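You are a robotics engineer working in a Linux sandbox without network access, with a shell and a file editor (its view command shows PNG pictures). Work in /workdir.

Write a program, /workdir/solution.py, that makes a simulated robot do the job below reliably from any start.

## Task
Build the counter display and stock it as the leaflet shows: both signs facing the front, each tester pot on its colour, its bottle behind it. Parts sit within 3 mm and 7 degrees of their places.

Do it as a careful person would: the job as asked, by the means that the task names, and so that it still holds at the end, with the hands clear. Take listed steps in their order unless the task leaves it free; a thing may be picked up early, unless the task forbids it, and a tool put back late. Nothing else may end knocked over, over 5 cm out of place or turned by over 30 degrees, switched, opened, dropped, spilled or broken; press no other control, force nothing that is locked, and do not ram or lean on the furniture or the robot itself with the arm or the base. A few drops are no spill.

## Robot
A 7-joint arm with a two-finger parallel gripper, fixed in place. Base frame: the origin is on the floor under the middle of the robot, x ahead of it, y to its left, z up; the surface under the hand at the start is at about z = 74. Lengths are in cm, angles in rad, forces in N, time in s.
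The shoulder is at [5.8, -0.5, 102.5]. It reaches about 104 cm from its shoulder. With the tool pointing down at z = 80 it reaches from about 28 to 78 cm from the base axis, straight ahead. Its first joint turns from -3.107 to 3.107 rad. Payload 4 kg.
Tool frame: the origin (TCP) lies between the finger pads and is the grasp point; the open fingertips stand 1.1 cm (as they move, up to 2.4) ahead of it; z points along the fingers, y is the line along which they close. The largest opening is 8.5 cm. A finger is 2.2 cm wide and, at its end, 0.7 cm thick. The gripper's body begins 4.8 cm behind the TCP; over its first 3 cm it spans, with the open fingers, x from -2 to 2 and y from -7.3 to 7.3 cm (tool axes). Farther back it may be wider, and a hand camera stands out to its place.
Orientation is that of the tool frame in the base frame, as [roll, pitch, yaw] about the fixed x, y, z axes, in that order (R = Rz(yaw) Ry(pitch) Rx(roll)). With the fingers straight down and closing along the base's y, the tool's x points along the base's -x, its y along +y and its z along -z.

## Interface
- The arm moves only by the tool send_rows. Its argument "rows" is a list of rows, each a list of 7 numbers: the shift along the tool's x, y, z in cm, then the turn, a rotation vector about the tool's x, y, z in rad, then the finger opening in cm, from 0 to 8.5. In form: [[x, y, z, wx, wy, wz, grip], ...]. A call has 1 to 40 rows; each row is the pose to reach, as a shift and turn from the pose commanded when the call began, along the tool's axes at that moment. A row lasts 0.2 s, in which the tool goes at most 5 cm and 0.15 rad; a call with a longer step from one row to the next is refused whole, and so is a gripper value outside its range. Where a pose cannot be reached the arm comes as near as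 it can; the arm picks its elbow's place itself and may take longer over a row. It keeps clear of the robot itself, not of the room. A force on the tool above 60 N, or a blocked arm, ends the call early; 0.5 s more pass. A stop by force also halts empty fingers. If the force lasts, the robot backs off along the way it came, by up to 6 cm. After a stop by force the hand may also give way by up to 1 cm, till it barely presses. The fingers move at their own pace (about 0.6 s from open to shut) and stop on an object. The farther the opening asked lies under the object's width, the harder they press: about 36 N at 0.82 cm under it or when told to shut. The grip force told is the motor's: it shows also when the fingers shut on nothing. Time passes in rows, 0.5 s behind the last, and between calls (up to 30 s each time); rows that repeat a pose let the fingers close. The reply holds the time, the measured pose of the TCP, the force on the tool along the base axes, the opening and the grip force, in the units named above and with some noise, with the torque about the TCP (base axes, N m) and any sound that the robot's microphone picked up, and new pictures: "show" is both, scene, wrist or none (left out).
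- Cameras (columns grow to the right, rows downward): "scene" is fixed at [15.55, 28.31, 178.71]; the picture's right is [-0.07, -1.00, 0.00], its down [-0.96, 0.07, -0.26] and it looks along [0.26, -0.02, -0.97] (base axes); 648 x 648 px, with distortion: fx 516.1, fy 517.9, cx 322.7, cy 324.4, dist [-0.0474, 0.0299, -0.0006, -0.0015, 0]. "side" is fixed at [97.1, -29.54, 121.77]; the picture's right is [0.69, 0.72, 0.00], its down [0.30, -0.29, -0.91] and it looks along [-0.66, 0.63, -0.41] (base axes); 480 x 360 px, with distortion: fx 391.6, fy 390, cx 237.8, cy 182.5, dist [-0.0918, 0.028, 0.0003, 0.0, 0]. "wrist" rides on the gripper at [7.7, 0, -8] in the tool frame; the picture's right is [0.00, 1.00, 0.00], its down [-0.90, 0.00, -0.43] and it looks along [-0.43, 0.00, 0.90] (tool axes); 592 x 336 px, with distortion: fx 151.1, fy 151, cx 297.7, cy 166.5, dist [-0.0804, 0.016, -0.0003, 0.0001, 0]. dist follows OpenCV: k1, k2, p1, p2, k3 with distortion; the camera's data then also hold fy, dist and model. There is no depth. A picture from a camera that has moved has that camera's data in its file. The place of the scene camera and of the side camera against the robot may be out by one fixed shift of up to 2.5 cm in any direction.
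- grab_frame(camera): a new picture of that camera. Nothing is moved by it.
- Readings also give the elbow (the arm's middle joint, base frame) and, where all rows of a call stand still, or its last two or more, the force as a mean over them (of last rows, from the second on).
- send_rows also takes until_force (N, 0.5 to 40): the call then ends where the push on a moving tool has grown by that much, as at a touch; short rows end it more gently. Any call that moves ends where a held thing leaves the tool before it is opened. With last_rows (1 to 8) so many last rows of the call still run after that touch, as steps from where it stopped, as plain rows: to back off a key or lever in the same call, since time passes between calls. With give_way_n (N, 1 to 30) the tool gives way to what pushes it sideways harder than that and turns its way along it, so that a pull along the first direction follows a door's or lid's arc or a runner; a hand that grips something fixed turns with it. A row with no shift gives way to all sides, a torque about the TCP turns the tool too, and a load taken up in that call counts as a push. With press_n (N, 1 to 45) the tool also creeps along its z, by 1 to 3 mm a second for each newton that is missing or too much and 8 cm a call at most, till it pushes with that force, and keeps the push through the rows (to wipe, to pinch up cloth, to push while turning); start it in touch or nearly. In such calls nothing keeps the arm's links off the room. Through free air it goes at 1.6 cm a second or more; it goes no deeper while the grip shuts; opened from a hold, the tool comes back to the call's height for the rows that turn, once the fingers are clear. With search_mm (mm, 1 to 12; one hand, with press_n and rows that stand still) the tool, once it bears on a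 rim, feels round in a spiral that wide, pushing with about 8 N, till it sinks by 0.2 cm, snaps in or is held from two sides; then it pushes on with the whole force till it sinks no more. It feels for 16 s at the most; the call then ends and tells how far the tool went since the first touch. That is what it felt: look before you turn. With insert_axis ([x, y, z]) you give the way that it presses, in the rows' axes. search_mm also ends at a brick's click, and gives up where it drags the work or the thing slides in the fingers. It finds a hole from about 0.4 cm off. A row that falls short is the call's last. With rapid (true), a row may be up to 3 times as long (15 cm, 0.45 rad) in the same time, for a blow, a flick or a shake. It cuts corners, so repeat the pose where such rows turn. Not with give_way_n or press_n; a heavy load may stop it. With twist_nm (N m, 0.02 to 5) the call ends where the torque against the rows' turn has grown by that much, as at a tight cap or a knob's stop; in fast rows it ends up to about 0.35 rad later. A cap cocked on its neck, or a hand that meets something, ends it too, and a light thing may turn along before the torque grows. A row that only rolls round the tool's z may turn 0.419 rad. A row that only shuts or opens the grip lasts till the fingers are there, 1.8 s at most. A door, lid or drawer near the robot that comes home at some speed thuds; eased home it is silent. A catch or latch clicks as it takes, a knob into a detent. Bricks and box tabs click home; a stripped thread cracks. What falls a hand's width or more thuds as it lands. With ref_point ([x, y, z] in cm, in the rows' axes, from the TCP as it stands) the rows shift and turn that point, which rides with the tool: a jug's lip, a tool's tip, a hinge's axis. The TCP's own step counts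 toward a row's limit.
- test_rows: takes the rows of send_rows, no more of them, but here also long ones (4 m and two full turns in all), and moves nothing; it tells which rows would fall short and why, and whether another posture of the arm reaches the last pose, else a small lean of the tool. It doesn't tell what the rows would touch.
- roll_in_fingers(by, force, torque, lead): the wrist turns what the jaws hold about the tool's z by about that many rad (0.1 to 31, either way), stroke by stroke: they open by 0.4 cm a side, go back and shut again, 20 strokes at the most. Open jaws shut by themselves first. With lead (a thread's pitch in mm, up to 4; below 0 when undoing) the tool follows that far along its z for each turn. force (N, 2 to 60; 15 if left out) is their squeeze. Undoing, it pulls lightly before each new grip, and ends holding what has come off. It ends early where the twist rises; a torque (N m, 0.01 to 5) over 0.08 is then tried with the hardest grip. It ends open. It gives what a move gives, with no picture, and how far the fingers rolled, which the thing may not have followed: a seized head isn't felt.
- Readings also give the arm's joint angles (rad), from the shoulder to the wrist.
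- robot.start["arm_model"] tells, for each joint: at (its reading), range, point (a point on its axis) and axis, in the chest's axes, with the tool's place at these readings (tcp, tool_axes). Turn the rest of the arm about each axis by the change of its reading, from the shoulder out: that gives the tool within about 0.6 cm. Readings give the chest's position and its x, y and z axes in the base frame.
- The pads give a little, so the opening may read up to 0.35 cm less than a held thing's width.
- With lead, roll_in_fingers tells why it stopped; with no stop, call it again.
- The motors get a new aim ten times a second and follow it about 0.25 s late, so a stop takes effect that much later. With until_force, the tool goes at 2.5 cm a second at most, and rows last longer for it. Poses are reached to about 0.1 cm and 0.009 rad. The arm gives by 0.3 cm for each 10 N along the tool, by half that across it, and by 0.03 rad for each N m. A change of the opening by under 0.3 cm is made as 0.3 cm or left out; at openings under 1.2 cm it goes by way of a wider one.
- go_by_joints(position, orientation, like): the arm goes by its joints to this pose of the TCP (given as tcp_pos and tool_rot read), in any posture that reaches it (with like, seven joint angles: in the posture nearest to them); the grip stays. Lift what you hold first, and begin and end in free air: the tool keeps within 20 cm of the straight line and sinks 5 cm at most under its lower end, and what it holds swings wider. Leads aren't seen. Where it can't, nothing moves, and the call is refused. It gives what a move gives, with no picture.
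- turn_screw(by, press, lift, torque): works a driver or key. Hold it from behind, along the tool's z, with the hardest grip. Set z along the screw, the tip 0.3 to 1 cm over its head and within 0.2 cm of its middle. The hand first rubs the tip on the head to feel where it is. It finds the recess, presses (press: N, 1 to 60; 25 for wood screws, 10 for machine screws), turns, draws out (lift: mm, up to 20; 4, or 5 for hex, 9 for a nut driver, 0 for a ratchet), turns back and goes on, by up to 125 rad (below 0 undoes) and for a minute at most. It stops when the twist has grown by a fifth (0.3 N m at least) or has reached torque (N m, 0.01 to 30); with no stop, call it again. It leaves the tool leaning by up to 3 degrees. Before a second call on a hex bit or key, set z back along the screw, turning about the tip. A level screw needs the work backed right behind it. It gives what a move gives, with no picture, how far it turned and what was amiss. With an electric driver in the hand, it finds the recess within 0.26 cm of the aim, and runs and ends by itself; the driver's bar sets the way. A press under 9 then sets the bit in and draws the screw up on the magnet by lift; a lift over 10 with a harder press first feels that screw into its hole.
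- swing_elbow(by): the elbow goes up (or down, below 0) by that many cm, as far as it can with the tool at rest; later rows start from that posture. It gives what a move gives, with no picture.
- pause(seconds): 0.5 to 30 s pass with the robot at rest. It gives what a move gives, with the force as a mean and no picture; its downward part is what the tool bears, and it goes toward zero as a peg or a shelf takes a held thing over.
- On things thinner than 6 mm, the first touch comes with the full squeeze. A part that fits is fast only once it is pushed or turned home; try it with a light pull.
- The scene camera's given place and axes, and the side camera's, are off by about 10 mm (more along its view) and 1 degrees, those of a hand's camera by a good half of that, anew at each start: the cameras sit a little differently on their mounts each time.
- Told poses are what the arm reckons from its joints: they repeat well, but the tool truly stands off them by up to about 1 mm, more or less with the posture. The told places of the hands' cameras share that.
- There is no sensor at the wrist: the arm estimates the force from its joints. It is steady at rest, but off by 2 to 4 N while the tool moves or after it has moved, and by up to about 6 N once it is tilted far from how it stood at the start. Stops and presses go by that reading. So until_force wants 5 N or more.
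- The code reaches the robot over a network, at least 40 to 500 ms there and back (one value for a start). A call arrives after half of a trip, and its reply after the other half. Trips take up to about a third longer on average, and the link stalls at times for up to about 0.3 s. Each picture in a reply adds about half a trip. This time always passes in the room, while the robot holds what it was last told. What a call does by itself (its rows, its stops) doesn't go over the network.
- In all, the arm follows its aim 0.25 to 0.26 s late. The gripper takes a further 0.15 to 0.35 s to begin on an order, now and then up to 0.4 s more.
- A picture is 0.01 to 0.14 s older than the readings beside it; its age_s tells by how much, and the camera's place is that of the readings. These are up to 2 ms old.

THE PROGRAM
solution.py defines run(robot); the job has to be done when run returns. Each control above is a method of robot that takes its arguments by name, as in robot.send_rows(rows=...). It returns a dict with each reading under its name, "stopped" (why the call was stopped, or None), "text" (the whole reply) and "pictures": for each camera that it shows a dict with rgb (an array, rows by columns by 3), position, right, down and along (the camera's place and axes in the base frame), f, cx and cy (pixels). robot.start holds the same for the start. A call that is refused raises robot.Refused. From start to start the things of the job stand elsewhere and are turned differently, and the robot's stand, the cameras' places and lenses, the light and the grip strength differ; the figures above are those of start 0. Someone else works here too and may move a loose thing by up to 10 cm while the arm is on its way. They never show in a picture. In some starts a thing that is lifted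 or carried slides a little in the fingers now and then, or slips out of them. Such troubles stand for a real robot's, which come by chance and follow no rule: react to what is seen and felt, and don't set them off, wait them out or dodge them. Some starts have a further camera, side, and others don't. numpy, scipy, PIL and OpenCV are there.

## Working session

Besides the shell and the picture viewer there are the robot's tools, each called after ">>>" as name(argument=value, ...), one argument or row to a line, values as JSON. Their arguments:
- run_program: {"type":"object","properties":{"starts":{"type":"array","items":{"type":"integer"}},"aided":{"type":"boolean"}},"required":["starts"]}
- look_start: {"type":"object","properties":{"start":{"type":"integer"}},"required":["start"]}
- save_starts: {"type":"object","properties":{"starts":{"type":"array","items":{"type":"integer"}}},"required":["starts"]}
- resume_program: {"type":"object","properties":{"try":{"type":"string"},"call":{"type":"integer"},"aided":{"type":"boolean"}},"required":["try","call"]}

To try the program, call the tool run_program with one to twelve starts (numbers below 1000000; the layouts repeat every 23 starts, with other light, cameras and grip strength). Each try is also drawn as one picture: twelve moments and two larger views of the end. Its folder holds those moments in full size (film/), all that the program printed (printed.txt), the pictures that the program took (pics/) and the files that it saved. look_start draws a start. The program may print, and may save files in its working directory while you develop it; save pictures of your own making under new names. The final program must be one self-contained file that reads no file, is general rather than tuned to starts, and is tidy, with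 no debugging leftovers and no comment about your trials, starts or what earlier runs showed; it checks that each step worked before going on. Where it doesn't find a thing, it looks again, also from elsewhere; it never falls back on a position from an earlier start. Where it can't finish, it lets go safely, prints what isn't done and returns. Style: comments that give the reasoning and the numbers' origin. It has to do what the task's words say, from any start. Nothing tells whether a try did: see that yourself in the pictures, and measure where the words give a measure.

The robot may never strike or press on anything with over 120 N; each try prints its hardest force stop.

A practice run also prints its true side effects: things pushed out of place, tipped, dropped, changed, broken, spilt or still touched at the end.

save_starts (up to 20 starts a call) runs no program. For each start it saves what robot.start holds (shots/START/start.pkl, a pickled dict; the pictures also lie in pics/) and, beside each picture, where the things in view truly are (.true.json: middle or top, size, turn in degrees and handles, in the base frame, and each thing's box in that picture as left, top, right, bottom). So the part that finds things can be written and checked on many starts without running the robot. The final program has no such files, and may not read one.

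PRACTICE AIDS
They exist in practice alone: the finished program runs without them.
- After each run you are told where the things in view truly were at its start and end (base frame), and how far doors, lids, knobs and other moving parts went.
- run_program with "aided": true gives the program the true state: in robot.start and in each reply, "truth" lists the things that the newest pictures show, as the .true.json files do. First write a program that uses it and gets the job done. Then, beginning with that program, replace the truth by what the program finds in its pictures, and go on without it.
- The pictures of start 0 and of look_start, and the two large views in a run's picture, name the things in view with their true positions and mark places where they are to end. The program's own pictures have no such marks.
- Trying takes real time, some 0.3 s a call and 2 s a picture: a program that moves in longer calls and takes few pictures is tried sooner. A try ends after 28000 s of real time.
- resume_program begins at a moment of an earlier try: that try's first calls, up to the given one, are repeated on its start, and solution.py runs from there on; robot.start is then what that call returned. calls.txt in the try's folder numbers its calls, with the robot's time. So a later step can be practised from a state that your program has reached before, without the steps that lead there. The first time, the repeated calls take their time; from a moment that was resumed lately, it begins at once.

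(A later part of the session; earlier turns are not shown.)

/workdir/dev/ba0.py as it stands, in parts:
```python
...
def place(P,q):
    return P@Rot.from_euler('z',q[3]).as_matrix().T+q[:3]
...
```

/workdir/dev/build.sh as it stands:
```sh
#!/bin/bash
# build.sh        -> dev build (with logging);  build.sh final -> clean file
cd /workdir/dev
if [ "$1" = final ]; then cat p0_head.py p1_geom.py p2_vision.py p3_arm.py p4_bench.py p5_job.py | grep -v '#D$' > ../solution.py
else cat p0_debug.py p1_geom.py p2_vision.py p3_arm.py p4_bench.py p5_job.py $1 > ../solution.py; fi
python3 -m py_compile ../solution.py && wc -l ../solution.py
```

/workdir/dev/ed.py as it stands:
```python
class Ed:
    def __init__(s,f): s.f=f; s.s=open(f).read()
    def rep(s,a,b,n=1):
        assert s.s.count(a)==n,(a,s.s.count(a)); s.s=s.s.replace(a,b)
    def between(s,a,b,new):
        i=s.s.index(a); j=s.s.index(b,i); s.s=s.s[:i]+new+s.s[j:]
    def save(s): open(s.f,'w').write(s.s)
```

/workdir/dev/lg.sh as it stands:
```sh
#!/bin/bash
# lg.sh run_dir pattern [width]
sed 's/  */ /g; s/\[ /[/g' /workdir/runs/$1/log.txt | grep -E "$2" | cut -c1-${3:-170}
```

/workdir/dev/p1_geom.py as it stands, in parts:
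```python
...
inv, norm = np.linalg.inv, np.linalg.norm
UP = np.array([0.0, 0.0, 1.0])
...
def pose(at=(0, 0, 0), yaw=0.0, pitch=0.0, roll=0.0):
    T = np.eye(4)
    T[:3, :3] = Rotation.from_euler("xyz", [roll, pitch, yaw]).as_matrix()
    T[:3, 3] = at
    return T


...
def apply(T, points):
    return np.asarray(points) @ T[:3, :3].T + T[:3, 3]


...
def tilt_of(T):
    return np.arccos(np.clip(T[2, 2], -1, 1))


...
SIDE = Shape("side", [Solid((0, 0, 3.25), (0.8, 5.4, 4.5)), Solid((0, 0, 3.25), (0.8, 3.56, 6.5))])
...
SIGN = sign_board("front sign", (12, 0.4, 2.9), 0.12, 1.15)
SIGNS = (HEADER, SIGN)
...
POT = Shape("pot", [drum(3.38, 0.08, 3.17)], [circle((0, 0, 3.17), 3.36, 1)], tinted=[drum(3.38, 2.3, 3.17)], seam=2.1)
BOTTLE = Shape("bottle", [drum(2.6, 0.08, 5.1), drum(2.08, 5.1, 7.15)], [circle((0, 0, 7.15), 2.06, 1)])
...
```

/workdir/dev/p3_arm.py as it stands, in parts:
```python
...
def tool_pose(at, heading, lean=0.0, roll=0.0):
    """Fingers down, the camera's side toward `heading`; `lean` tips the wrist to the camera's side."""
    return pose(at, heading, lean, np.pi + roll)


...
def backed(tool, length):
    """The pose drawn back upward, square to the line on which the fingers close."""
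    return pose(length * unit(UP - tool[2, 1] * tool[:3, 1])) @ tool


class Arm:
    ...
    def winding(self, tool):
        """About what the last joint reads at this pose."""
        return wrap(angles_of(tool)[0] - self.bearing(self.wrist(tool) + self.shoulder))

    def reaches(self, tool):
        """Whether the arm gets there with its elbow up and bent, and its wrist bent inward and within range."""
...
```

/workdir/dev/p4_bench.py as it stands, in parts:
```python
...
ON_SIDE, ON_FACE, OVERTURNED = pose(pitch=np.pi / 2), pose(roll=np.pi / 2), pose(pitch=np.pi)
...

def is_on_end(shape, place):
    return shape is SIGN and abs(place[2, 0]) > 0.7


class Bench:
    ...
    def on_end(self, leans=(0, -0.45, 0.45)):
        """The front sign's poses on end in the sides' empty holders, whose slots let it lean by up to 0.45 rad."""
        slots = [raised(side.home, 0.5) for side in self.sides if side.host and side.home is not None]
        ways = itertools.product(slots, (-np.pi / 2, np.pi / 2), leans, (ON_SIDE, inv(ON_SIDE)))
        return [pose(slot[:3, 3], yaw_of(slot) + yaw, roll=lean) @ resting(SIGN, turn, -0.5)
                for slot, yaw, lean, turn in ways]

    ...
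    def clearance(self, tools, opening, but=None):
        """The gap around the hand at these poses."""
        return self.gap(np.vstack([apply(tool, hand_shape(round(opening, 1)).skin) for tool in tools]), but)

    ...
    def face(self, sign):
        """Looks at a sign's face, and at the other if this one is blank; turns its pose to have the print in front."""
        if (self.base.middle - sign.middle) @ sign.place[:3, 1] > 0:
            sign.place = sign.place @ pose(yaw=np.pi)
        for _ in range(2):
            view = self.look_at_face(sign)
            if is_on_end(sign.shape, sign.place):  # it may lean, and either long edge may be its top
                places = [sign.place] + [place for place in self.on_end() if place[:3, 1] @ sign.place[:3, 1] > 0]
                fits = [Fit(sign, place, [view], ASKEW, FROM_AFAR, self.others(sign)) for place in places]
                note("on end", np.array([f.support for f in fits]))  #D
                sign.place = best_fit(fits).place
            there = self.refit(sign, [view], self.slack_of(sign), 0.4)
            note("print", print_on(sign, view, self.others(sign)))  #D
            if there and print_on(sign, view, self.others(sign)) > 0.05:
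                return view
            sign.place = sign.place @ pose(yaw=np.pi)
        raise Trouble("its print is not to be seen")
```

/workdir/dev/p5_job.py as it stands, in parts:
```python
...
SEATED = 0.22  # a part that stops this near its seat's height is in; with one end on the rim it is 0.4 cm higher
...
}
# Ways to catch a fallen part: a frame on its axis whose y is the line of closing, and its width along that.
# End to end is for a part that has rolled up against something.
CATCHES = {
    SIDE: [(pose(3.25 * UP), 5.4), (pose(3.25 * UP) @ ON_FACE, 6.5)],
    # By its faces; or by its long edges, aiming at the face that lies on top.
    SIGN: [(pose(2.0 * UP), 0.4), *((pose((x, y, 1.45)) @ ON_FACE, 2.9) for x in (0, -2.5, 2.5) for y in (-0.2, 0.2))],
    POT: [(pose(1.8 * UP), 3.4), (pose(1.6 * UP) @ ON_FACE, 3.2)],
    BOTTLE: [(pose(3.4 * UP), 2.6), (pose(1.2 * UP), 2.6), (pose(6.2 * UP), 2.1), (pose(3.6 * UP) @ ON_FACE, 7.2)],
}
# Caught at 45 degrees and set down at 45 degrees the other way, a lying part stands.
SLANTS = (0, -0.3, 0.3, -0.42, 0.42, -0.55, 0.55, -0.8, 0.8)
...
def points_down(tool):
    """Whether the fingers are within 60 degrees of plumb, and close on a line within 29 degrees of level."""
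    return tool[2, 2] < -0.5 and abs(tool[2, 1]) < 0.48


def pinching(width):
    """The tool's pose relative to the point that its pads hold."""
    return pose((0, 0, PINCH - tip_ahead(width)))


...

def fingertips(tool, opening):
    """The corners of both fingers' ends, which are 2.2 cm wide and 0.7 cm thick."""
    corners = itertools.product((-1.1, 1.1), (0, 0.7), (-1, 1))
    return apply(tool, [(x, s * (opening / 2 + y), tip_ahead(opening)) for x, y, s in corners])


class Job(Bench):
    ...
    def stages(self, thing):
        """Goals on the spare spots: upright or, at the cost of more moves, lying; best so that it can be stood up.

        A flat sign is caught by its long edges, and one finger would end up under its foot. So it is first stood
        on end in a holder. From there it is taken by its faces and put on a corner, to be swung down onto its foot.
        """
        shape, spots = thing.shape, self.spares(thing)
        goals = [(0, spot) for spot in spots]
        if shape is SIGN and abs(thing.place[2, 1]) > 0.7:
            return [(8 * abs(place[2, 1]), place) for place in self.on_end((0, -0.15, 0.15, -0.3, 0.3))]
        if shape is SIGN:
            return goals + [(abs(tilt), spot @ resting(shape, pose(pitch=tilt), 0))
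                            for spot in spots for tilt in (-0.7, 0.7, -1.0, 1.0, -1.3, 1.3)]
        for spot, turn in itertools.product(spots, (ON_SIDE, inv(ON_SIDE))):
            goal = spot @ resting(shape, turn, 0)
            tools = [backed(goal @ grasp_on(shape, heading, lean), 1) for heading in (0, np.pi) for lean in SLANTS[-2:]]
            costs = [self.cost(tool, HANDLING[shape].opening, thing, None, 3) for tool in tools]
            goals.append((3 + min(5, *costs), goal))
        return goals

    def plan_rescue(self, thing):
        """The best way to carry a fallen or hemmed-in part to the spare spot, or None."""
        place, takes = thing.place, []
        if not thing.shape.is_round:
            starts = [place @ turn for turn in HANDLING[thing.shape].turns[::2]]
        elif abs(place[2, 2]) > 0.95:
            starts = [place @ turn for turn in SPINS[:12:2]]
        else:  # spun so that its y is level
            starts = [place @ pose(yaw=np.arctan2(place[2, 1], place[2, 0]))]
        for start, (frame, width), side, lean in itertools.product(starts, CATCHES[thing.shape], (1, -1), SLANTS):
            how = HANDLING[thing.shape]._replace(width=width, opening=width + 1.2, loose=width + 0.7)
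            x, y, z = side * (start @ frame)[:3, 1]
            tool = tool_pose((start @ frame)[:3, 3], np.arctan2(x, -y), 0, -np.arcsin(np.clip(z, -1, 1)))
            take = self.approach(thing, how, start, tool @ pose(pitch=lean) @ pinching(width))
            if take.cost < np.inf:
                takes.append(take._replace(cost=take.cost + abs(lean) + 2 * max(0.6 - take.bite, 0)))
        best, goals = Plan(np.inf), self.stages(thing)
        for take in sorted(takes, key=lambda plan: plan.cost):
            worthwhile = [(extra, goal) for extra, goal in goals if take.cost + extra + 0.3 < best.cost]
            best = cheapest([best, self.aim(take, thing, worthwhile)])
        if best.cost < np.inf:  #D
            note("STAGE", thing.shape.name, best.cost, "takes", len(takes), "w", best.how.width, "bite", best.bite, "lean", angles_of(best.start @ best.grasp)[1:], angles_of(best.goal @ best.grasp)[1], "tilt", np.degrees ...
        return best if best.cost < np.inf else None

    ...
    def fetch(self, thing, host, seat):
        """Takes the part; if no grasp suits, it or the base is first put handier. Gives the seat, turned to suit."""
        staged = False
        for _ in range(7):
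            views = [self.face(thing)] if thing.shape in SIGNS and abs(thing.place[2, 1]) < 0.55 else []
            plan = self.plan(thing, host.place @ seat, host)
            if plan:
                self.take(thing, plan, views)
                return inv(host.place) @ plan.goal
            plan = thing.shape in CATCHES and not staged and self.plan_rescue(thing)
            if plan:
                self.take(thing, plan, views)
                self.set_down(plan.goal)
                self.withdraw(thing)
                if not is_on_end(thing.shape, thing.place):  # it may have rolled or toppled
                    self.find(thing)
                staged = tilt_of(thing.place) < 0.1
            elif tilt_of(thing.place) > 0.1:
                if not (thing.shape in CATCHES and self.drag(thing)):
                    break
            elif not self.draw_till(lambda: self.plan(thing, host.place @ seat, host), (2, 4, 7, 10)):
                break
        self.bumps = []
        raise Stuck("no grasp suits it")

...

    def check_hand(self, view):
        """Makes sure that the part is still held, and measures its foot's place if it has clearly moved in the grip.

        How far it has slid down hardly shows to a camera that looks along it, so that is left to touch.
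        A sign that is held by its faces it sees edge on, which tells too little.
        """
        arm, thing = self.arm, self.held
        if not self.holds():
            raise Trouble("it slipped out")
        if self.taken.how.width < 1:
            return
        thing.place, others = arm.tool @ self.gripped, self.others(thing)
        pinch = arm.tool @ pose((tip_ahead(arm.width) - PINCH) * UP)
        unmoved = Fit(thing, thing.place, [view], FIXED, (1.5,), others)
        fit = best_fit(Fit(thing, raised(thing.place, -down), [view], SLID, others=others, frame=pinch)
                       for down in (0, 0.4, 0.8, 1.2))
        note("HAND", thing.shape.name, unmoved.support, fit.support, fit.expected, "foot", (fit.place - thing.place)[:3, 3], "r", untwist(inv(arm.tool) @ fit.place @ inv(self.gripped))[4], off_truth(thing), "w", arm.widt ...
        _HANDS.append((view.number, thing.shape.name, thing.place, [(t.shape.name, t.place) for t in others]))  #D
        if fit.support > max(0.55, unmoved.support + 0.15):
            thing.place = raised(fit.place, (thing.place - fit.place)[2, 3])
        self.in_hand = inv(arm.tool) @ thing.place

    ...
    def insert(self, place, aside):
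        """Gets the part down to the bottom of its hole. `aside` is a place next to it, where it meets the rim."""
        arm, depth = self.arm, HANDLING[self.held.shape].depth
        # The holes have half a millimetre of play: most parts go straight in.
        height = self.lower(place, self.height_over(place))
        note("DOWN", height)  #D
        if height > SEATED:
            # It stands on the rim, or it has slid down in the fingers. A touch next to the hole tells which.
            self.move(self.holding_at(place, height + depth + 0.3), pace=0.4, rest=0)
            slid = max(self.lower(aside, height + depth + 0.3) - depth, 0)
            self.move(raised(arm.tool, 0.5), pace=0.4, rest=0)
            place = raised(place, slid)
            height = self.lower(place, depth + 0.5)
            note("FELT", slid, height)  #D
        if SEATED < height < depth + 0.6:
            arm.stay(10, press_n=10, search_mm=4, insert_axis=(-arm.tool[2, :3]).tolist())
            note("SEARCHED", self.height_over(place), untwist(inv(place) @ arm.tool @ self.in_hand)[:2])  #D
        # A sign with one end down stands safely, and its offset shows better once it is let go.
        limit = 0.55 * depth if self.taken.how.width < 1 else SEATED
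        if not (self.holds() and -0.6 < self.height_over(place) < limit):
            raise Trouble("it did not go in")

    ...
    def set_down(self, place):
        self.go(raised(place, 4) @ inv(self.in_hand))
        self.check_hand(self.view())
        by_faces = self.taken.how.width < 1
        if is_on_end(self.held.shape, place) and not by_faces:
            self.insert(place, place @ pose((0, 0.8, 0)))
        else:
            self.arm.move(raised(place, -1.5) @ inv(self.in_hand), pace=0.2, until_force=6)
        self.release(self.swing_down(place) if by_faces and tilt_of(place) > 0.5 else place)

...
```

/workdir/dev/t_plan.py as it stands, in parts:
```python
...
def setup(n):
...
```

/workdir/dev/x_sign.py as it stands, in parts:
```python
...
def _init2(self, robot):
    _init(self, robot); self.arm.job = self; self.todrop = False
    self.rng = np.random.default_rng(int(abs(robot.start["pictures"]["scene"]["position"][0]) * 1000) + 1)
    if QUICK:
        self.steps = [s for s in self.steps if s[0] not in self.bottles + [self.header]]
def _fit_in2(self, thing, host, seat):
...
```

```bash
cd /workdir/dev; python3 - <<'EOF'
from ed import Ed
e=Ed('p4_bench.py')
e.rep('''def is_on_end(shape, place):
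    return shape is SIGN and abs(place[2, 0]) > 0.7
''','''def is_on_end(thing):
    return thing.shape is SIGN and abs(thing.place[2, 0]) > 0.7


def is_flat(thing):
    return thing.shape in SIGNS and abs(thing.place[2, 1]) > 0.55
''')
e.rep('is_on_end(sign.shape, sign.place)','is_on_end(sign)')
e.save()
e=Ed('p5_job.py')
e.rep('''    # By its faces; or by its long edges, aiming at the face that lies on top.
    SIGN: [(pose(2.0 * UP), 0.4), *((pose((x, y, 1.45)) @ ON_FACE, 2.9) for x in (0, -2.5, 2.5) for y in (-0.2, 0.2))],
''','''    SIGN: [(pose(2.0 * UP), 0.4)],
''')
e.rep('''# Caught at 45 degrees''','''# A flat sign is caught by its long edges, aiming at the face that lies on top.
LONG_EDGES = [(pose((x, y, 1.45)) @ ON_FACE, 2.9) for x in (0, -2.5, 2.5) for y in (-0.2, 0.2)]
# Caught at 45 degrees''')
e.rep('''        if shape is SIGN and abs(thing.place[2, 1]) > 0.7:''','''        if is_flat(thing):''')
e.rep('''        for start, (frame, width), side, lean in itertools.product(starts, CATCHES[thing.shape], (1, -1), SLANTS):
''','''        catches = LONG_EDGES if is_flat(thing) else CATCHES[thing.shape]
        for start, (frame, width), side, lean in itertools.product(starts, catches, (1, -1), SLANTS):
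''')
e.rep('thing.shape in SIGNS and abs(thing.place[2, 1]) < 0.55 else','thing.shape in SIGNS and not is_flat(thing) else')
e.rep('is_on_end(thing.shape, thing.place)','is_on_end(thing)')
e.rep('''        by_faces = self.taken.how.width < 1
        if is_on_end(self.held.shape, place) and not by_faces:
''','''        if self.held.shape is SIGN and not self.by_faces():
''')
e.rep('''if by_faces and tilt_of(place)''','''if self.by_faces() and tilt_of(place)''')
e.rep('''        if self.taken.how.width < 1:
            return
''','''        if self.by_faces():
            return
''')
e.rep('''if self.taken.how.width < 1 else SEATED''','''if self.by_faces() else SEATED''')
e.rep('''    def check_hand(self, view):''','''    def by_faces(self):
        """Whether a sign is held by its faces; no other grip is as narrow."""
        return self.taken.how.width < 1

    def check_hand(self, view):''')
e.save()
EOF
grep -n "put_aside" p5_job.py; ./build.sh;  export OMP_NUM_THREADS=1; (python3 t_sign.py 0 12 > /tmp/s1.txt 2>&1 & python3 t_sign.py 12 23 > /tmp/s2.txt 2>&1; wait); cat /tmp/s1.txt /tmp/s2.txt
```

```text
372:                self.put_aside()
477:    def put_aside(self):
578:                    self.put_aside()
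610:                self.put_aside()
1839 ../solution.py
0 gap13.5 [1.7 w2.9 b0.26 -0.55>1.02 t1.57 r0.00] lean0.43 [2.7 w0.4 b0.72 0.00>-0.87 t0.70 r0.00] PLAN 1.9 1s
1 gap15.1 [1.7 w2.9 b0.26 0.55>-1.02 t1.57 r0.00] lean-0.43 NONE 0s
2 gap7.1 [2.1 w2.9 b0.26 -0.55>1.02 t1.57 r0.00] lean0.43 NONE 1s
3 gap6.5 [3.1 w2.9 b0.28 -0.42>1.00 t1.57 r0.15] lean0.43 NONE 0s
4 gap9.2 [2.5 w2.9 b0.30 -0.80>0.77 t1.57 r0.00] lean0.00 [1.2 w0.4 b0.80 -0.00>0.87 t0.70 r0.00] PLAN 2.0 1s
5 gap9.9 [2.1 w2.9 b0.26 -0.55>1.02 t1.57 r0.00] lean0.00 [1.4 w0.4 b0.80 -0.00>0.57 t1.00 r0.00] PLAN 1.8 1s
6 gap15.1 [3.1 w2.9 b0.28 -0.42>1.00 t1.57 r-0.15] lean-0.43 NONE 0s
7 gap1.7 [3.1 w2.9 b0.28 -0.42>1.00 t1.57 r-0.15] lean-0.43 NONE 0s
8 gap2.4 [2.4 w2.9 b0.30 0.80>-0.77 t1.57 r0.00] lean0.43 NONE 1s
9 gap17.3 [3.9 w2.9 b0.28 -0.42>0.85 t1.57 r-0.30] lean-0.43 NONE 0s
10 gap13.0 [4.3 w2.9 b0.29 -0.30>0.97 t1.57 r-0.30] lean0.00 [1.5 w0.4 b0.80 -0.00>-0.87 t0.70 r0.00] PLAN 2.0 1s
11 gap3.6 [2.8 w2.9 b0.28 -0.42>1.00 t1.57 r0.15] lean0.43 NONE 0s
12 gap14.6 [2.8 w2.9 b0.28 -0.42>1.00 t1.57 r0.15] lean-0.43 [2.6 w0.4 b0.72 -0.00>0.87 t0.70 r0.00] PLAN 1.8 1s
13 gap25.9 [4.1 w2.9 b0.28 0.42>-0.85 t1.57 r-0.30] lean-0.43 NONE 0s
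14 gap8.8 [2.1 w2.9 b0.26 0.55>-1.02 t1.57 r0.00] lean0.43 [2.5 w0.4 b0.72 -0.00>0.87 t0.70 r0.00] PLAN 1.9 1s
15 gap1.9 [2.1 w2.9 b0.26 0.55>-1.02 t1.57 r0.00] lean-0.43 NONE 0s
16 gap7.9 [3.2 w2.9 b0.28 -0.42>1.00 t1.57 r-0.15] lean0.00 [1.7 w0.4 b0.80 -0.00>-0.57 t1.00 r0.00] PLAN 1.8 1s
17 gap17.2 [2.1 w2.9 b0.26 -0.55>1.02 t1.57 r0.00] lean-0.43 NONE 1s
18 gap2.6 NONE 0s
19 gap0.1 NONE 0s
20 gap1.0 [2.4 w2.9 b0.30 0.80>-0.77 t1.57 r0.00] lean0.43 NONE 1s
21 gap12.2 [2.8 w2.9 b0.28 -0.42>1.00 t1.57 r-0.15] lean0.43 [2.9 w0.4 b1.21 0.70>-0.77 t0.00 r0.00] PLAN 2.0 1s
22 gap18.5 [2.8 w2.9 b0.28 -0.42>1.00 t1.57 r0.15] lean0.00 [1.1 w0.4 b0.80 -0.00>0.87 t0.70 r0.00] PLAN 1.9 1s
```

```bash
cd /workdir/dev; export OMP_NUM_THREADS=1; cat > /tmp/t1.py <<'EOF'
from t_plan import *
for n in (1,2,3,6,8,13):
    job=setup(n)
    for thing,host,seat in job.steps[:14]:
        thing.home=thing.place; thing.place=host.place@seat; thing.host=host
    thing=job.sign; thing.sunk=0
    for q in job.on_end((-0.45,0.45))[:4:2]:
        thing.place=q; out=[]
        for side in (1,-1):
          for lean in (0,-.3,.3):
            frame,width=CATCHES[SIGN][0]
            x, y, z = side * (q @ frame)[:3, 1]
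            tool = tool_pose((q @ frame)[:3, 3], np.arctan2(x, -y), 0, -np.arcsin(np.clip(z, -1, 1)))@ pose(pitch=lean) @ pinching(width)
            out.append('%d%d%d w%.1f g%.1f'%(points_down(tool),job.arm.reaches(tool),job.arm.reaches(backed(tool,8)),job.arm.winding(tool),min(job.clearance([backed(tool,l)],1.6,thing) for l in (0,1.5,4,8))))
        print(n,'y%.0f'%(apply(inv(job.strip),thing.middle)[1]),' | '.join(out))
EOF
python3 - < /tmp/t1.py
```

```text
1 y6 111 w-0.3 g3.0 | 111 w-0.2 g3.0 | 111 w-0.6 g3.0 | 111 w2.8 g3.0 | 111 w2.6 g3.0 | 111 w3.0 g3.0
1 y11 100 w-0.8 g-0.0 | 100 w-0.8 g-0.5 | 110 w-0.7 g-0.5 | 100 w2.4 g-0.0 | 110 w2.4 g-0.5 | 100 w2.3 g-0.5
2 y6 111 w-0.1 g3.0 | 111 w0.0 g3.0 | 101 w-0.3 g3.0 | 111 w3.0 g3.0 | 101 w2.9 g3.0 | 111 w-3.1 g3.0
2 y11 111 w-0.7 g-0.0 | 110 w-0.7 g-0.5 | 111 w-0.6 g-0.5 | 111 w2.5 g-0.0 | 111 w2.5 g-0.5 | 110 w2.4 g-0.5
3 y6 111 w-0.1 g3.0 | 111 w0.1 g3.0 | 111 w-0.3 g3.0 | 111 w3.1 g3.0 | 111 w2.9 g3.0 | 111 w-3.1 g3.0
3 y11 111 w-0.6 g0.0 | 100 w-0.7 g-0.4 | 111 w-0.6 g-0.4 | 111 w2.5 g0.0 | 111 w2.6 g-0.4 | 100 w2.5 g-0.4
6 y6 111 w-0.2 g3.0 | 111 w-0.0 g3.0 | 111 w-0.4 g3.0 | 111 w3.0 g3.0 | 111 w2.8 g3.0 | 111 w3.1 g3.0
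6 y11 110 w-0.7 g-0.0 | 100 w-0.7 g-0.5 | 111 w-0.6 g-0.5 | 110 w2.5 g-0.0 | 111 w2.5 g-0.5 | 100 w2.4 g-0.5
8 y6 111 w-0.5 g3.0 | 111 w-0.3 g3.0 | 101 w-0.7 g3.0 | 111 w2.7 g3.0 | 101 w2.4 g3.0 | 111 w2.9 g3.0
8 y11 100 w-0.9 g0.0 | 100 w-0.9 g-0.4 | 111 w-0.8 g-0.4 | 100 w2.3 g0.0 | 111 w2.3 g-0.4 | 100 w2.2 g-0.4
13 y6 111 w-0.5 g3.0 | 111 w-0.3 g3.0 | 111 w-0.7 g3.0 | 111 w2.7 g3.0 | 111 w2.4 g3.0 | 111 w2.9 g3.0
13 y11 100 w-0.9 g-0.0 | 100 w-0.9 g-0.5 | 110 w-0.8 g-0.5 | 100 w2.3 g-0.0 | 110 w2.3 g-0.5 | 100 w2.2 g-0.5
```

```bash
cd /workdir/dev; python3 - <<'EOF'
from ed import Ed
e=Ed('p5_job.py')
e.between('''# Ways to catch a fallen part''','''# Caught at 45 degrees''','')
e.rep('''def fingertips(tool, opening):''','''def catches(thing):
    """Ways to catch a fallen part: a frame in it whose y is the line of closing, and its width along that."""
    if thing.shape is SIGN:
        up = thing.place[2]
        if is_flat(thing):  # by its long edges, aiming at the face that lies on top
            return [(pose((x, 0.2 * up[1], 1.45)) @ ON_FACE, 2.9) for x in (0, -2.5, 2.5)]
        return [(pose((x * up[0], 0, 2)), 0.4) for x in (0, 3.5)]
    # The last of each, from end to end, is for a part that has rolled up against something.
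    return {SIDE: [(pose(3.25 * UP), 5.4), (pose(3.25 * UP) @ ON_FACE, 6.5)],
            POT: [(pose(1.8 * UP), 3.4), (pose(1.6 * UP) @ ON_FACE, 3.2)],
            BOTTLE: [(pose(3.4 * UP), 2.6), (pose(1.2 * UP), 2.6), (pose(6.2 * UP), 2.1),
                     (pose(3.6 * UP) @ ON_FACE, 7.2)]}.get(thing.shape, [])


def fingertips(tool, opening):''')
e.rep('''        catches = LONG_EDGES if is_flat(thing) else CATCHES[thing.shape]
''','')
e.rep('itertools.product(starts, catches, (1','itertools.product(starts, catches(thing), (1')
e.rep('thing.shape in CATCHES','catches(thing)',3)
e.save()
EOF
./build.sh;  export OMP_NUM_THREADS=1; (python3 t_sign.py 0 23 > /tmp/s1.txt 2>&1 & python3 t_sign.py 23 46 > /tmp/s2.txt 2>&1; wait); cat /tmp/s1.txt /tmp/s2.txt | cut -c1-140
```

```text
1842 ../solution.py
0 gap13.5 [1.7 w2.9 b0.26 -0.55>1.02 t1.57 r0.00] lean0.43 [2.3 w0.4 b1.13 0.49>-1.02 t0.00 r0.00] PLAN 1.9 1s
1 gap15.1 [1.7 w2.9 b0.26 0.55>-1.02 t1.57 r0.00] lean-0.43 [3.2 w0.4 b1.06 -0.38>-0.99 t1.00 r0.00] PLAN 2.0 1s
2 gap7.1 [2.1 w2.9 b0.26 -0.55>1.02 t1.57 r0.00] lean0.43 [2.7 w0.4 b0.72 0.00>-0.57 t1.00 r0.00] PLAN 1.9 1s
3 gap6.5 [3.1 w2.9 b0.28 -0.42>1.00 t1.57 r0.15] lean0.43 [2.7 w0.4 b0.72 -0.00>0.57 t1.00 r0.00] PLAN 1.9 1s
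4 gap9.2 [2.5 w2.9 b0.30 -0.80>0.77 t1.57 r0.00] lean0.00 [1.0 w0.4 b0.80 -0.00>-0.87 t0.70 r0.00] PLAN 2.0 1s
5 gap9.9 [2.1 w2.9 b0.26 -0.55>1.02 t1.57 r0.00] lean0.00 [1.0 w0.4 b0.80 -0.00>0.87 t0.70 r0.00] PLAN 1.8 1s
6 gap15.1 [3.1 w2.9 b0.28 -0.42>1.00 t1.57 r-0.15] lean-0.43 [3.0 w0.4 b0.98 -0.27>-0.87 t1.00 r0.00] PLAN 2.0 0s
7 gap1.7 [3.1 w2.9 b0.28 -0.42>1.00 t1.57 r-0.15] lean-0.43 [2.4 w0.4 b0.72 0.00>0.87 t0.70 r0.00] PLAN 2.0 1s
8 gap2.4 [2.4 w2.9 b0.30 0.80>-0.77 t1.57 r0.00] lean0.43 [2.5 w0.4 b1.13 0.49>-1.02 t0.00 r0.00] PLAN 1.8 1s
9 gap17.3 [3.9 w2.9 b0.28 -0.42>0.85 t1.57 r-0.30] lean-0.43 [2.5 w0.4 b1.13 0.49>-1.02 t0.00 r0.00] PLAN 1.8 1s
10 gap13.0 [4.3 w2.9 b0.29 -0.30>0.97 t1.57 r-0.30] lean0.00 [1.0 w0.4 b0.80 -0.00>-0.87 t0.70 r0.00] PLAN 2.0 1s
11 gap3.6 [2.8 w2.9 b0.28 -0.42>1.00 t1.57 r0.15] lean0.43 [2.6 w0.4 b1.13 0.49>-1.02 t0.00 r0.00] PLAN 1.8 1s
12 gap14.6 [2.8 w2.9 b0.28 -0.42>1.00 t1.57 r0.15] lean-0.43 [2.6 w0.4 b0.72 -0.00>0.57 t1.00 r0.00] PLAN 1.8 1s
13 gap25.9 [4.1 w2.9 b0.28 0.42>-0.85 t1.57 r-0.30] lean-0.43 [2.5 w0.4 b1.13 0.49>-1.02 t0.00 r0.00] PLAN 2.0 1s
14 gap8.8 [2.1 w2.9 b0.26 0.55>-1.02 t1.57 r0.00] lean0.43 [2.3 w0.4 b0.72 -0.00>0.87 t0.70 r0.00] PLAN 1.9 1s
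15 gap1.9 [2.1 w2.9 b0.26 0.55>-1.02 t1.57 r0.00] lean-0.43 [2.4 w0.4 b0.72 -0.00>0.87 t0.70 r0.00] PLAN 2.0 1s
16 gap7.9 [3.2 w2.9 b0.28 -0.42>1.00 t1.57 r-0.15] lean0.00 [1.3 w0.4 b0.80 -0.00>-0.57 t1.00 r0.00] PLAN 1.8 1s
17 gap17.2 [2.1 w2.9 b0.26 -0.55>1.02 t1.57 r0.00] lean-0.43 [2.6 w0.4 b1.13 0.49>-1.02 t0.00 r0.00] PLAN 2.0 1s
18 gap2.6 NONE 0s
19 gap0.1 NONE 0s
20 gap1.0 [2.4 w2.9 b0.30 0.80>-0.77 t1.57 r0.00] lean0.43 [2.7 w0.4 b0.98 -0.27>0.57 t0.70 r0.00] PLAN 1.9 1s
21 gap12.2 [2.8 w2.9 b0.28 -0.42>1.00 t1.57 r-0.15] lean0.43 [2.6 w0.4 b0.72 0.00>-0.57 t1.00 r0.00] PLAN 2.0 1s
22 gap18.5 [2.8 w2.9 b0.28 -0.42>1.00 t1.57 r0.15] lean0.00 [1.0 w0.4 b0.80 -0.00>0.87 t0.70 r0.00] PLAN 1.9 1s
0 gap1.6 [1.7 w2.9 b0.26 0.55>-1.02 t1.57 r0.00] lean0.00 [1.0 w0.4 b0.80 -0.00>0.87 t0.70 r0.00] PLAN 1.9 1s
1 gap16.6 [2.3 w2.9 b0.26 0.55>-1.02 t1.57 r0.00] lean-0.43 [2.3 w0.4 b0.72 -0.00>0.87 t0.70 r0.00] PLAN 2.0 1s
2 gap7.9 [2.1 w2.9 b0.26 0.55>-1.02 t1.57 r0.00] lean0.43 [2.7 w0.4 b0.72 -0.00>0.57 t1.00 r0.00] PLAN 1.9 1s
3 gap6.5 [1.7 w2.9 b0.26 -0.55>1.02 t1.57 r0.00] lean0.43 [2.7 w0.4 b0.72 -0.00>0.57 t1.00 r0.00] PLAN 1.9 1s
4 gap6.8 NONE 0s
5 gap8.3 [1.7 w2.9 b0.26 -0.55>1.02 t1.57 r0.00] lean0.43 [2.3 w0.4 b0.72 0.00>-0.87 t0.70 r0.00] PLAN 1.8 1s
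6 gap9.2 [3.1 w2.9 b0.28 -0.42>1.00 t1.57 r0.15] lean-0.43 [2.3 w0.4 b0.72 0.00>-0.87 t0.70 r0.00] PLAN 2.0 1s
7 gap0.3 [1.9 w2.9 b0.26 0.55>-1.02 t1.57 r0.00] lean0.00 [1.0 w0.4 b0.80 -0.00>0.87 t0.70 r0.00] PLAN 2.0 1s
8 gap8.8 [3.0 w2.9 b0.30 -0.80>0.77 t1.57 r0.00] lean0.43 [2.3 w0.4 b1.13 0.49>-1.02 t0.00 r0.00] PLAN 1.8 1s
9 gap13.8 [3.5 w2.9 b0.26 0.55>-0.87 t1.57 r0.15] lean-0.43 [2.3 w0.4 b0.72 -0.00>0.87 t0.70 r0.00] PLAN 1.8 1s
10 gap0.2 NONE 0s
11 gap12.3 [2.8 w2.9 b0.28 -0.42>1.00 t1.57 r0.15] lean0.00 [1.0 w0.4 b0.80 -0.00>-0.87 t0.70 r0.00] PLAN 1.8 0s
12 gap2.8 [1.7 w2.9 b0.26 -0.55>1.02 t1.57 r0.00] lean0.00 [1.3 w0.4 b0.80 -0.00>0.57 t1.00 r0.00] PLAN 1.8 1s
13 gap12.8 [1.7 w2.9 b0.26 -0.55>1.02 t1.57 r0.00] lean0.00 [1.0 w0.4 b0.80 -0.00>-0.87 t0.70 r0.00] PLAN 2.0 1s
14 gap17.9 [2.0 w2.9 b0.26 -0.55>1.02 t1.57 r0.00] lean-0.43 [3.0 w0.4 b0.98 -0.27>-0.87 t1.00 r0.00] PLAN 1.9 1s
15 gap15.6 [3.1 w2.9 b0.28 -0.42>1.00 t1.57 r0.15] lean0.43 [2.4 w0.4 b0.72 0.00>0.87 t0.70 r0.00] PLAN 2.0 1s
16 gap0.5 NONE 0s
17 gap6.4 [1.7 w2.9 b0.26 0.55>-1.02 t1.57 r0.00] lean0.00 [1.0 w0.4 b0.80 -0.00>-0.87 t0.70 r0.00] PLAN 2.0 1s
18 gap11.0 [3.1 w2.9 b0.28 -0.42>1.00 t1.57 r-0.15] lean0.43 [2.4 w0.4 b0.72 -0.00>0.87 t0.70 r0.00] PLAN 1.9 1s
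19 gap5.0 [3.3 w2.9 b0.28 -0.42>1.00 t1.57 r-0.15] lean0.43 [2.6 w0.4 b0.72 -0.00>0.57 t1.00 r0.00] PLAN 1.9 1s
20 gap19.2 [3.4 w2.9 b0.26 -0.55>0.87 t1.57 r-0.15] lean-0.43 [2.7 w0.4 b0.98 -0.27>0.57 t0.70 r0.00] PLAN 1.9 1s
21 gap5.5 [1.7 w2.9 b0.26 -0.55>1.02 t1.57 r0.00] lean-0.43 [2.6 w0.4 b0.72 0.00>-0.57 t1.00 r0.00] PLAN 2.0 1s
22 gap4.7 [2.8 w2.9 b0.28 0.42>-1.00 t1.57 r-0.15] lean0.43 [2.3 w0.4 b0.72 -0.00>0.87 t0.70 r0.00] PLAN 1.9 1s
```

```bash
cd /workdir/dev; sed -i 's/self.bottles + \[self.header\]/self.bottles + self.pots[:2]/; /self.right_header = lambda/d' x_sign.py; ./build.sh x_sign.py
```

```text
1879 ../solution.py
```

>>> run_program(
  starts=[0,1,2],
  aided=true,
)

```text
start 0: the program crashed; ended at 617 s after 172 calls; force stops 0; side effects: none; picture: runs/024_start0/film.png
truly, at the start (base frame, cm): display base middle [46.8, 34.7, 74.9], turned -133.0 degrees; display side middle [19.8, 57.3, 77.8], turned -45.0 degrees; display side middle [14.5, 52.0, 77.8], turned -45.0 degrees; display step middle [28.6, 54.1, 75.1], turned 45.0 degrees; header board middle [18.9, 63.8, 80.9], turned 45.0 degrees; front sign middle [27.9, 65.4, 76.0], turned 45.0 degrees; tester pot middle [58.5, 16.3, 76.0], turned -48.0 degrees; tester bottle middle [73.1, 18.6, 78.0], turned -48.0 degrees; tester pot middle [72.4, 28.7, 76.0], turned -48.0 degrees; tester bottle middle [59.2, 6.2, 78.0], turned -48.0 degrees; tester pot middle [53.8, 10.9, 76.0], turned 131.0 degrees; tester bottle middle [77.8, 24.9, 78.0], turned 129.0 degrees; tester pot middle [63.1, 20.5, 76.0], turned -48.0 degrees; tester bottle middle [63.8, 10.4, 78.0], turned -48.0 degrees; tester pot middle [67.7, 24.6, 76.0], turned -48.0 degrees;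 tester bottle middle [68.4, 14.5, 78.0], turned -48.0 degrees
truly, at the end (base frame, cm): display base middle [46.8, 34.7, 74.9], turned -133.0 degrees; display side middle [58.7, 41.0, 78.0], turned -133.0 degrees; display side middle [41.1, 22.4, 78.0], turned -134.0 degrees; display step middle [49.9, 31.7, 81.0], turned -133.0 degrees; header board middle [51.2, 30.4, 87.0], turned -133.0 degrees; front sign middle [42.2, 39.0, 76.4], turned -133.0 degrees; tester pot middle [58.5, 16.3, 76.0], turned -48.0 degrees; tester bottle middle [73.1, 18.6, 78.0], turned -48.0 degrees; tester pot middle [72.4, 28.7, 76.0], turned -48.0 degrees; tester bottle middle [59.2, 6.2, 78.0], turned -48.0 degrees; tester pot middle [45.0, 36.4, 76.6], turned -10.0 degrees; tester bottle middle [77.7, 24.9, 78.0], turned 129.0 degrees; tester pot middle [41.7, 33.0, 76.6], turned 62.0 degrees; tester bottle middle [63.8, 10.4, 78.0], turned -48.0 degrees; tester pot middle [38.4, 29.5, 76.6], turned -125.0 degrees; tester bottle middle [68.4, 14.5, 78.0], turned -48.0 degrees
VERDICT ok
Traceback (most recent call last):
  File "solution.py", line 1834, in run
    for thing, why in job.build().items():
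                      ~~~~~~~~~^^
  File "solution.py", line 1878, in _build2
    return _build(self)
  File "solution.py", line 1821, in build
    undone[thing] = self.fit_in(thing, host, seat) if ready else "what it rests on is missing"
                    ~~~~~~~~~~~^^^^^^^^^^^^^^^^^^^
  File "solution.py", line 1858, in _fit_in2
    self.take(thing, self.plan(thing, host.place @ seat, host), [self.face(thing)]); self.put_aside()
    ~~~~~~~~~^^^^^^^^^^^^^^^^^^^^^^^^^^^^^^^^^^^^^^^^^^^^^^^^^^^^^^^^^^^^^^^^^^^^^^
  File "solution.py", line 1414, in take
    arm, how, grasp = self.arm, plan.how, plan.grasp
                                ^^^^^^^^
AttributeError: 'NoneType' object has no attribute 'how'

start 1: the program crashed; ended at 654 s after 181 calls; force stops 0; side effects: none; picture: runs/024_start1/film.png
truly, at the start (base frame, cm): display base middle [48.4, 37.6, 74.9], turned -146.0 degrees; display side middle [19.8, 64.3, 77.8], turned -45.0 degrees; display side middle [14.5, 59.0, 77.8], turned -45.0 degrees; display step middle [28.7, 61.2, 75.1], turned 45.0 degrees; header board middle [18.9, 70.9, 80.9], turned 45.0 degrees; front sign middle [27.9, 72.5, 76.0], turned 45.0 degrees; tester pot middle [57.8, 23.2, 76.0], turned -47.0 degrees; tester bottle middle [72.4, 25.8, 78.0], turned -47.0 degrees; tester pot middle [71.5, 35.8, 76.0], turned -47.0 degrees; tester bottle middle [58.7, 13.2, 78.0], turned -47.0 degrees; tester pot middle [53.3, 19.0, 76.0], turned -47.0 degrees; tester bottle middle [76.9, 30.0, 78.0], turned -47.0 degrees; tester pot middle [62.4, 27.4, 76.0], turned -47.0 degrees; tester bottle middle [63.3, 17.4, 78.0], turned -47.0 degrees; tester pot middle [67.0, 31.6, 76.0], turned -47.0 degrees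; tester bottle middle [67.8, 21.6, 78.0], turned -47.0 degrees
truly, at the end (base frame, cm): display base middle [48.4, 37.7, 74.9], turned -146.0 degrees; display side middle [61.4, 41.2, 78.0], turned -146.0 degrees; display side middle [40.1, 27.0, 78.0], turned -146.0 degrees; display step middle [50.8, 34.1, 81.0], turned -146.0 degrees; header board middle [51.8, 32.6, 87.0], turned -146.0 degrees; front sign middle [44.8, 42.8, 76.4], turned -146.0 degrees; tester pot middle [57.8, 23.2, 76.0], turned -47.0 degrees; tester bottle middle [72.4, 25.8, 78.0], turned -47.0 degrees; tester pot middle [71.5, 35.8, 76.0], turned -47.0 degrees; tester bottle middle [58.7, 13.2, 78.0], turned -47.0 degrees; tester pot middle [46.9, 39.8, 76.6], turned 2.0 degrees; tester bottle middle [76.9, 30.0, 78.0], turned -47.0 degrees; tester pot middle [42.9, 37.1, 76.6], turned 122.0 degrees; tester bottle middle [63.3, 17.4, 78.0], turned -47.0 degrees; tester pot middle [39.0, 34.5, 76.6], turned -147.0 degrees; tester bottle middle [67.8, 21.6, 78.0], turned -47.0 degrees
VERDICT ok
Traceback (most recent call last):
  File "solution.py", line 1834, in run
    for thing, why in job.build().items():
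                      ~~~~~~~~~^^
  File "solution.py", line 1878, in _build2
    return _build(self)
  File "solution.py", line 1821, in build
    undone[thing] = self.fit_in(thing, host, seat) if ready else "what it rests on is missing"
                    ~~~~~~~~~~~^^^^^^^^^^^^^^^^^^^
  File "solution.py", line 1858, in _fit_in2
    self.take(thing, self.plan(thing, host.place @ seat, host), [self.face(thing)]); self.put_aside()
    ~~~~~~~~~^^^^^^^^^^^^^^^^^^^^^^^^^^^^^^^^^^^^^^^^^^^^^^^^^^^^^^^^^^^^^^^^^^^^^^
  File "solution.py", line 1414, in take
    arm, how, grasp = self.arm, plan.how, plan.grasp
                                ^^^^^^^^
AttributeError: 'NoneType' object has no attribute 'how'

start 2: the program ran to its end; ended at 1515 s after 306 calls; force stops 0; side effects: none; picture: runs/024_start2/film.png
truly, at the start (base frame, cm): display base middle [49.7, 29.8, 74.9], turned -45.0 degrees; display side middle [26.9, 50.2, 77.8], turned -45.0 degrees; display side middle [21.6, 44.9, 77.8], turned -45.0 degrees; display step middle [35.7, 47.0, 75.1], turned 45.0 degrees; header board middle [26.0, 56.8, 80.9], turned 45.0 degrees; front sign middle [35.0, 58.3, 76.0], turned 45.0 degrees; tester pot middle [66.1, 9.1, 76.0], turned -46.0 degrees; tester bottle middle [80.6, 11.9, 78.0], turned -46.0 degrees; tester pot middle [79.6, 21.9, 76.0], turned -46.0 degrees; tester bottle middle [67.1, -1.0, 78.0], turned -46.0 degrees; tester pot middle [61.6, 4.8, 76.0], turned -46.0 degrees; tester bottle middle [86.2, 17.2, 78.0], turned 164.0 degrees; tester pot middle [70.6, 13.4, 76.0], turned -46.0 degrees; tester bottle middle [71.6, 3.3, 78.0], turned -46.0 degrees; tester pot middle [75.1, 17.7, 76.0], turned -46.0 degrees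; tester bottle middle [76.1, 7.6, 78.0], turned -46.0 degrees
truly, at the end (base frame, cm): display base middle [48.7, 29.8, 74.9], turned -44.0 degrees; display side middle [42.5, 41.8, 78.0], turned -44.0 degrees; display side middle [60.8, 23.9, 78.0], turned -44.0 degrees; display step middle [51.7, 32.9, 81.0], turned -44.0 degrees; header board middle [52.9, 34.1, 87.0], turned -44.0 degrees; front sign middle [44.3, 25.3, 76.4], turned -44.0 degrees; tester pot middle [66.1, 9.1, 76.0], turned -46.0 degrees; tester bottle middle [80.6, 11.9, 78.0], turned -46.0 degrees; tester pot middle [79.6, 21.9, 76.0], turned -46.0 degrees; tester bottle middle [67.1, -1.0, 78.0], turned -46.0 degrees; tester pot middle [46.9, 27.9, 76.6], turned 139.0 degrees; tester bottle middle [86.2, 17.2, 78.0], turned 164.0 degrees; tester pot middle [50.3, 24.6, 76.6], turned 150.0 degrees; tester bottle middle [71.6, 3.3, 78.0], turned -46.0 degrees; tester pot middle [53.7, 21.2, 76.6], turned -44.0 degrees; tester bottle middle [76.1, 7.6, 78.0], turned -46.0 degrees
Not done: a front sign is not in its place; no more.
VERDICT ok
```

```bash
cd /workdir/dev; for s in 0 1 2; do echo "--- $s"; ./lg.sh 024_start$s '=====|FORCED|TROUBLE|STAGE|SWUNG|DRAG|ROUND|on end|spot front|FELT|SEARCHED|DOWN|bite|closed|print|SEAT f|ASKEW' 150 | sed -n '/===== front/,$p' | head -70; done
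```

```text
--- 0
===== front sign
print 0.183
bite 0.799 0.784
closed 0.42 31.4
FORCED DROP front sign 24 30 [42.24 38.96 82.92]
TROUBLE front sign forced drop [42.22 38.96 82.91] truth-off [-0.27 -0.53 5.46] tilt 90
spot front sign [(1.25, 0.82, 87, 503), (1.11, 0.88, 88, 246)] truth-off [-0.08 0.09 -0.04] tilt 90
STAGE front sign 2.257 takes 10 w 2.9 bite 0.405 lean [0.549 -0.067] -1.025 tilt 86.748 90.0
bite 0.405 0.39
closed 2.93 30.7
DOWN -0.086
on end [0.832 0.832 0.601 0.465 0.459 0.496 0.636 0.305 0.299 0.205 0.216 0.351 0.368]
print 0.254
STAGE front sign 1.125 takes 20 w 0.4 bite 0.8 lean [-0. 0.031] -0.879 tilt 90.475 40.107
bite 0.8 0.802
closed 0.42 32.0
SWUNG -0.7 [0.215 0.12 0.599] [3.1, 0.3, 12.1] 0.42
spot front sign [(1.56, 0.92, 3, 282), (1.46, 0.89, 0, 389), (1.04, 0.58, 1, 385)] truth-off [0. -0.05 -0.01] tilt 0
print 0.195
bite 0.799 0.847
closed 0.42 32.3
DOWN -0.079
SEAT front sign 0.756 110 0.171 truth-off [-0.01 0.06 -0.01] tilt 0
ASKEW? 0.383 [-0.082 -0.106 0.354 0.002 0.067 -0.002] truth-off [-0.07 0.11 0.35] tilt 0
ROUND 0 None truth-off [0.02 0.05 0. ] tilt 0
===== again
print 0.0
print 0.279
--- 1
===== front sign
print 0.146
bite 1.178 1.211
closed 0.4 27.0
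FORCED DROP front sign 5 32 [32.57 63.49 81.87]
TROUBLE front sign forced drop [32.62 63.48 81.89] truth-off [1.1 -0.48 5.97] tilt 90
spot front sign [(1.44, 0.9, 86, 323), (1.13, 0.9, 83, 314), (1.1, 0.85, 69, 251)] truth-off [-0.05 0.01 0.08] tilt 90
STAGE front sign 1.675 takes 27 w 2.9 bite 0.504 lean [0.548 0.086] -1.015 tilt 85.796 90.0
bite 0.504 0.248
closed 2.87 24.4
TROUBLE front sign stopped in row 10: the held thing left the tool; the commanded pose is [25.02 63.22 86.95] truth-off [4.23 4.53 10.96] tilt 90
spot front sign [(1.22, 0.84, 87, 502), (1.06, 0.87, 77, 278)] truth-off [-0.1 0. -0.08] tilt 90
STAGE front sign 1.771 takes 38 w 2.9 bite 0.455 lean [0.549 -0.059] -1.028 tilt 87.095 90.0
bite 0.455 0.096
closed 2.87 30.4
DOWN -0.302
on end [0.77 0.77 0.552 0.484 0.467 0.388 0.537 0.29 0.271 0.158 0.195 0.319 0.336]
print 0.207
STAGE front sign 1.134 takes 16 w 0.4 bite 0.8 lean [-0. 0.033] -0.888 tilt 90.963 40.107
bite 0.8 0.769
closed 0.4 27.1
SWUNG -0.7 [0.34 0.06 0.709] [3.6, 1.9, 10.7] 0.4
spot front sign [(1.5, 0.89, 3, 276), (1.45, 0.9, 1, 383)] truth-off [-0.02 -0.12 -0.02] tilt 1
print 0.106
bite 0.799 0.754
closed 0.4 27.3
DOWN -0.059
SEAT front sign 0.705 110 0.252 truth-off [-0.03 0.09 0. ] tilt 0
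ASKEW? 0.36 [-0.107 -0.099 0.363 0.002 0.067 -0.003] truth-off [-0.03 0.18 0.37] tilt 0
ROUND 0 None truth-off [0.02 0.09 0.01] tilt 0
===== again
print 0.0
print 0.139
--- 2
===== front sign
print 0.143
bite 0.956 0.984
closed 0.4 25.5
FORCED DROP front sign 23 32 [44.52 25.14 86.66]
TROUBLE front sign forced drop [44.51 25.15 86.67] truth-off [0.06 -0.2 8.84] tilt 0
spot front sign [(1.15, 0.92, 9, 236), (1.1, 0.92, 9, 235)] truth-off [0.17 0.09 -0.06] tilt 0
print 0.0
print 0.121
DRAG [-1.75 -3.031 0. ] 0.46
spot front sign [] NONE
spot front sign [(1.09, 0.71, 17, 343)] truth-off [-19.32 28.87 -0.01] tilt 0
spot front sign [(1.08, 0.76, 0, 132)] truth-off [-23.04 44.27 -0.42] tilt 0
spot front sign [(1.25, 0.77, 0, 217), (1.25, 0.7, 1, 164), (1.25, 0.81, 1, 197)] truth-off [-22.94 44.07 -0.44] tilt 0
print -0.011
print -0.04
TROUBLE front sign its print is not to be seen [22.74 65.49 88.24] truth-off [-21.94 40.19 10.44] tilt 0
spot front sign [(1.31, 0.72, 0, 150), (1.2, 0.75, 0, 201), (1.18, 0.7, 0, 227)] truth-off [-12.49 44.46 -0.41] tilt 0
spot front sign [] NONE
spot front sign [(1.09, 0.71, 17, 346)] truth-off [-20.19 28.01 -0.03] tilt 0
spot front sign [] NONE
TROUBLE front sign it is nowhere to be seen [23.86 53.05 88.18] truth-off [-20.67 28.02 10.37] tilt 0
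spot front sign [(1.34, 0.75, 0, 149), (1.22, 0.74, 0, 210), (1.16, 0.73, 0, 215)] truth-off [-12.57 44.36 -0.41] tilt 0
spot front sign [(1.03, 0.8, 21, 90)] truth-off [-28.57 27.89 7.2 ] tilt 0
spot front sign [(1.14, 0.75, 17, 343), (1.12, 0.73, 17, 313), (1.04, 0.71, 16, 345)] truth-off [-20.28 27.97 -0.1 ] tilt 0
spot front sign [(1.03, 0.79, 6, 265)] truth-off [-23.31 43.59 0.67] tilt 0
spot front sign [(1.26, 0.83, 2, 196), (1.22, 0.66, 0, 151), (1.21, 0.74, 2, 230)] truth-off [-26.63 47.79 -0.43] tilt 0
print -0.012
print -0.032
TROUBLE front sign its print is not to be seen [17.81 66.77 88.25] truth-off [-26.88 41.46 10.45] tilt 0
spot front sign [(1.23, 0.74, 0, 138), (1.17, 0.71, 0, 176), (1.15, 0.73, 1, 167)] truth-off [-13.24 43.81 -0.44] tilt 0
spot front sign [] NONE
spot front sign [(1.11, 0.72, 17, 346)] truth-off [-19.68 28.55 -0.06] tilt 0
spot front sign [(1.08, 0.74, 0, 137)] truth-off [-22.99 44.25 -0.44] tilt 0
spot front sign [(1.21, 0.73, 0, 217), (1.18, 0.75, 1, 216), (1.18, 0.62, 0, 164)] truth-off [-22.77 43.89 -0.44] tilt 0
print -0.013
print -0.04
TROUBLE front sign its print is not to be seen [22.81 65.47 88.27] truth-off [-21.87 40.17 10.47] tilt 0
spot front sign [(1.33, 0.74, 0, 151), (1.21, 0.71, 0, 223), (1.1, 0.73, 1, 350)] truth-off [-12.71 44.24 -0.41] tilt 0
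spot front sign [] NONE
spot front sign [(1.15, 0.73, 17, 311), (1.08, 0.75, 19, 343)] truth-off [-17.41 30.82 -0.15] tilt 0
spot front sign [(1.13, 0.76, 1, 132)] truth-off [-22.87 44.04 -0.39] tilt 0
spot front sign [(1.32, 0.74, 0, 155), (1.25, 0.8, 1, 191), (1.24, 0.75, 0, 212)] truth-off [-12.8 44.11 -0.42] tilt 0
TROUBLE front sign it is nowhere to be seen [21.27 69.66 88.29] truth-off [-22.69 44.47 10.48] tilt 0
spot front sign [(1.28, 0.73, 0, 148), (1.2, 0.71, 0, 233), (1.18, 0.71, 0, 217)] truth-off [-12.45 44.51 -0.39] tilt 0
spot front sign [(1.0, 0.51, 0, 249)] truth-off [-13.18 44.04 -0.41] tilt 0
print -0.015
print -0.13
TROUBLE front sign its print is not to be seen [27.88 69.16 88.3 ] truth-off [-15.83 43.85 10.58] tilt 0
spot front sign [(1.01, 0.51, 1, 243)] truth-off [-13.08 44.04 -0.43] tilt 0
print -0.014
print -0.108
TROUBLE front sign its print is not to be seen [28.45 68.97 88.34] truth-off [-15.25 43.66 10.62] tilt 0
spot front sign [] NONE
spot front sign [(1.11, 0.71, 17, 314), (1.05, 0.72, 19, 338)] truth-off [-16.11 32.13 -0.14] tilt 0
spot front sign [(1.16, 0.75, 0, 131)] truth-off [-22.99 44.06 -0.39] tilt 0
spot front sign [(1.24, 0.8, 1, 195), (1.23, 0.65, 0, 153), (1.22, 0.73, 1, 189)] truth-off [-26.7 47.84 -0.43] tilt 0
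print -0.011
print -0.011
TROUBLE front sign its print is not to be seen [17.84 66.52 88.32] truth-off [-26.84 41.19 10.52] tilt 0
spot front sign [(1.28, 0.86, 1, 201), (1.18, 0.71, 1, 161), (1.15, 0.76, 85, 349)] truth-off [-26.47 47.61 -0.44] tilt 0
print -0.013
print -0.095
TROUBLE front sign its print is not to be seen [17.86 66.67 88.34] truth-off [-26.83 41.34 10.54] tilt 0
spot front sign [(1.24, 0.79, 1, 196), (1.22, 0.75, 1, 173), (1.15, 0.76, 86, 355)] truth-off [-26.75 47.83 -0.46] tilt 0
print -0.012
print -0.014
TROUBLE front sign its print is not to be seen [17.88 66.57 88.24] truth-off [-26.81 41.23 10.44] tilt 0
spot front sign [(1.22, 0.82, 0, 189), (1.21, 0.75, 0, 164), (1.14, 0.76, 84, 363)] truth-off [-25.77 46.9 -0.46] tilt 0
print -0.012
```

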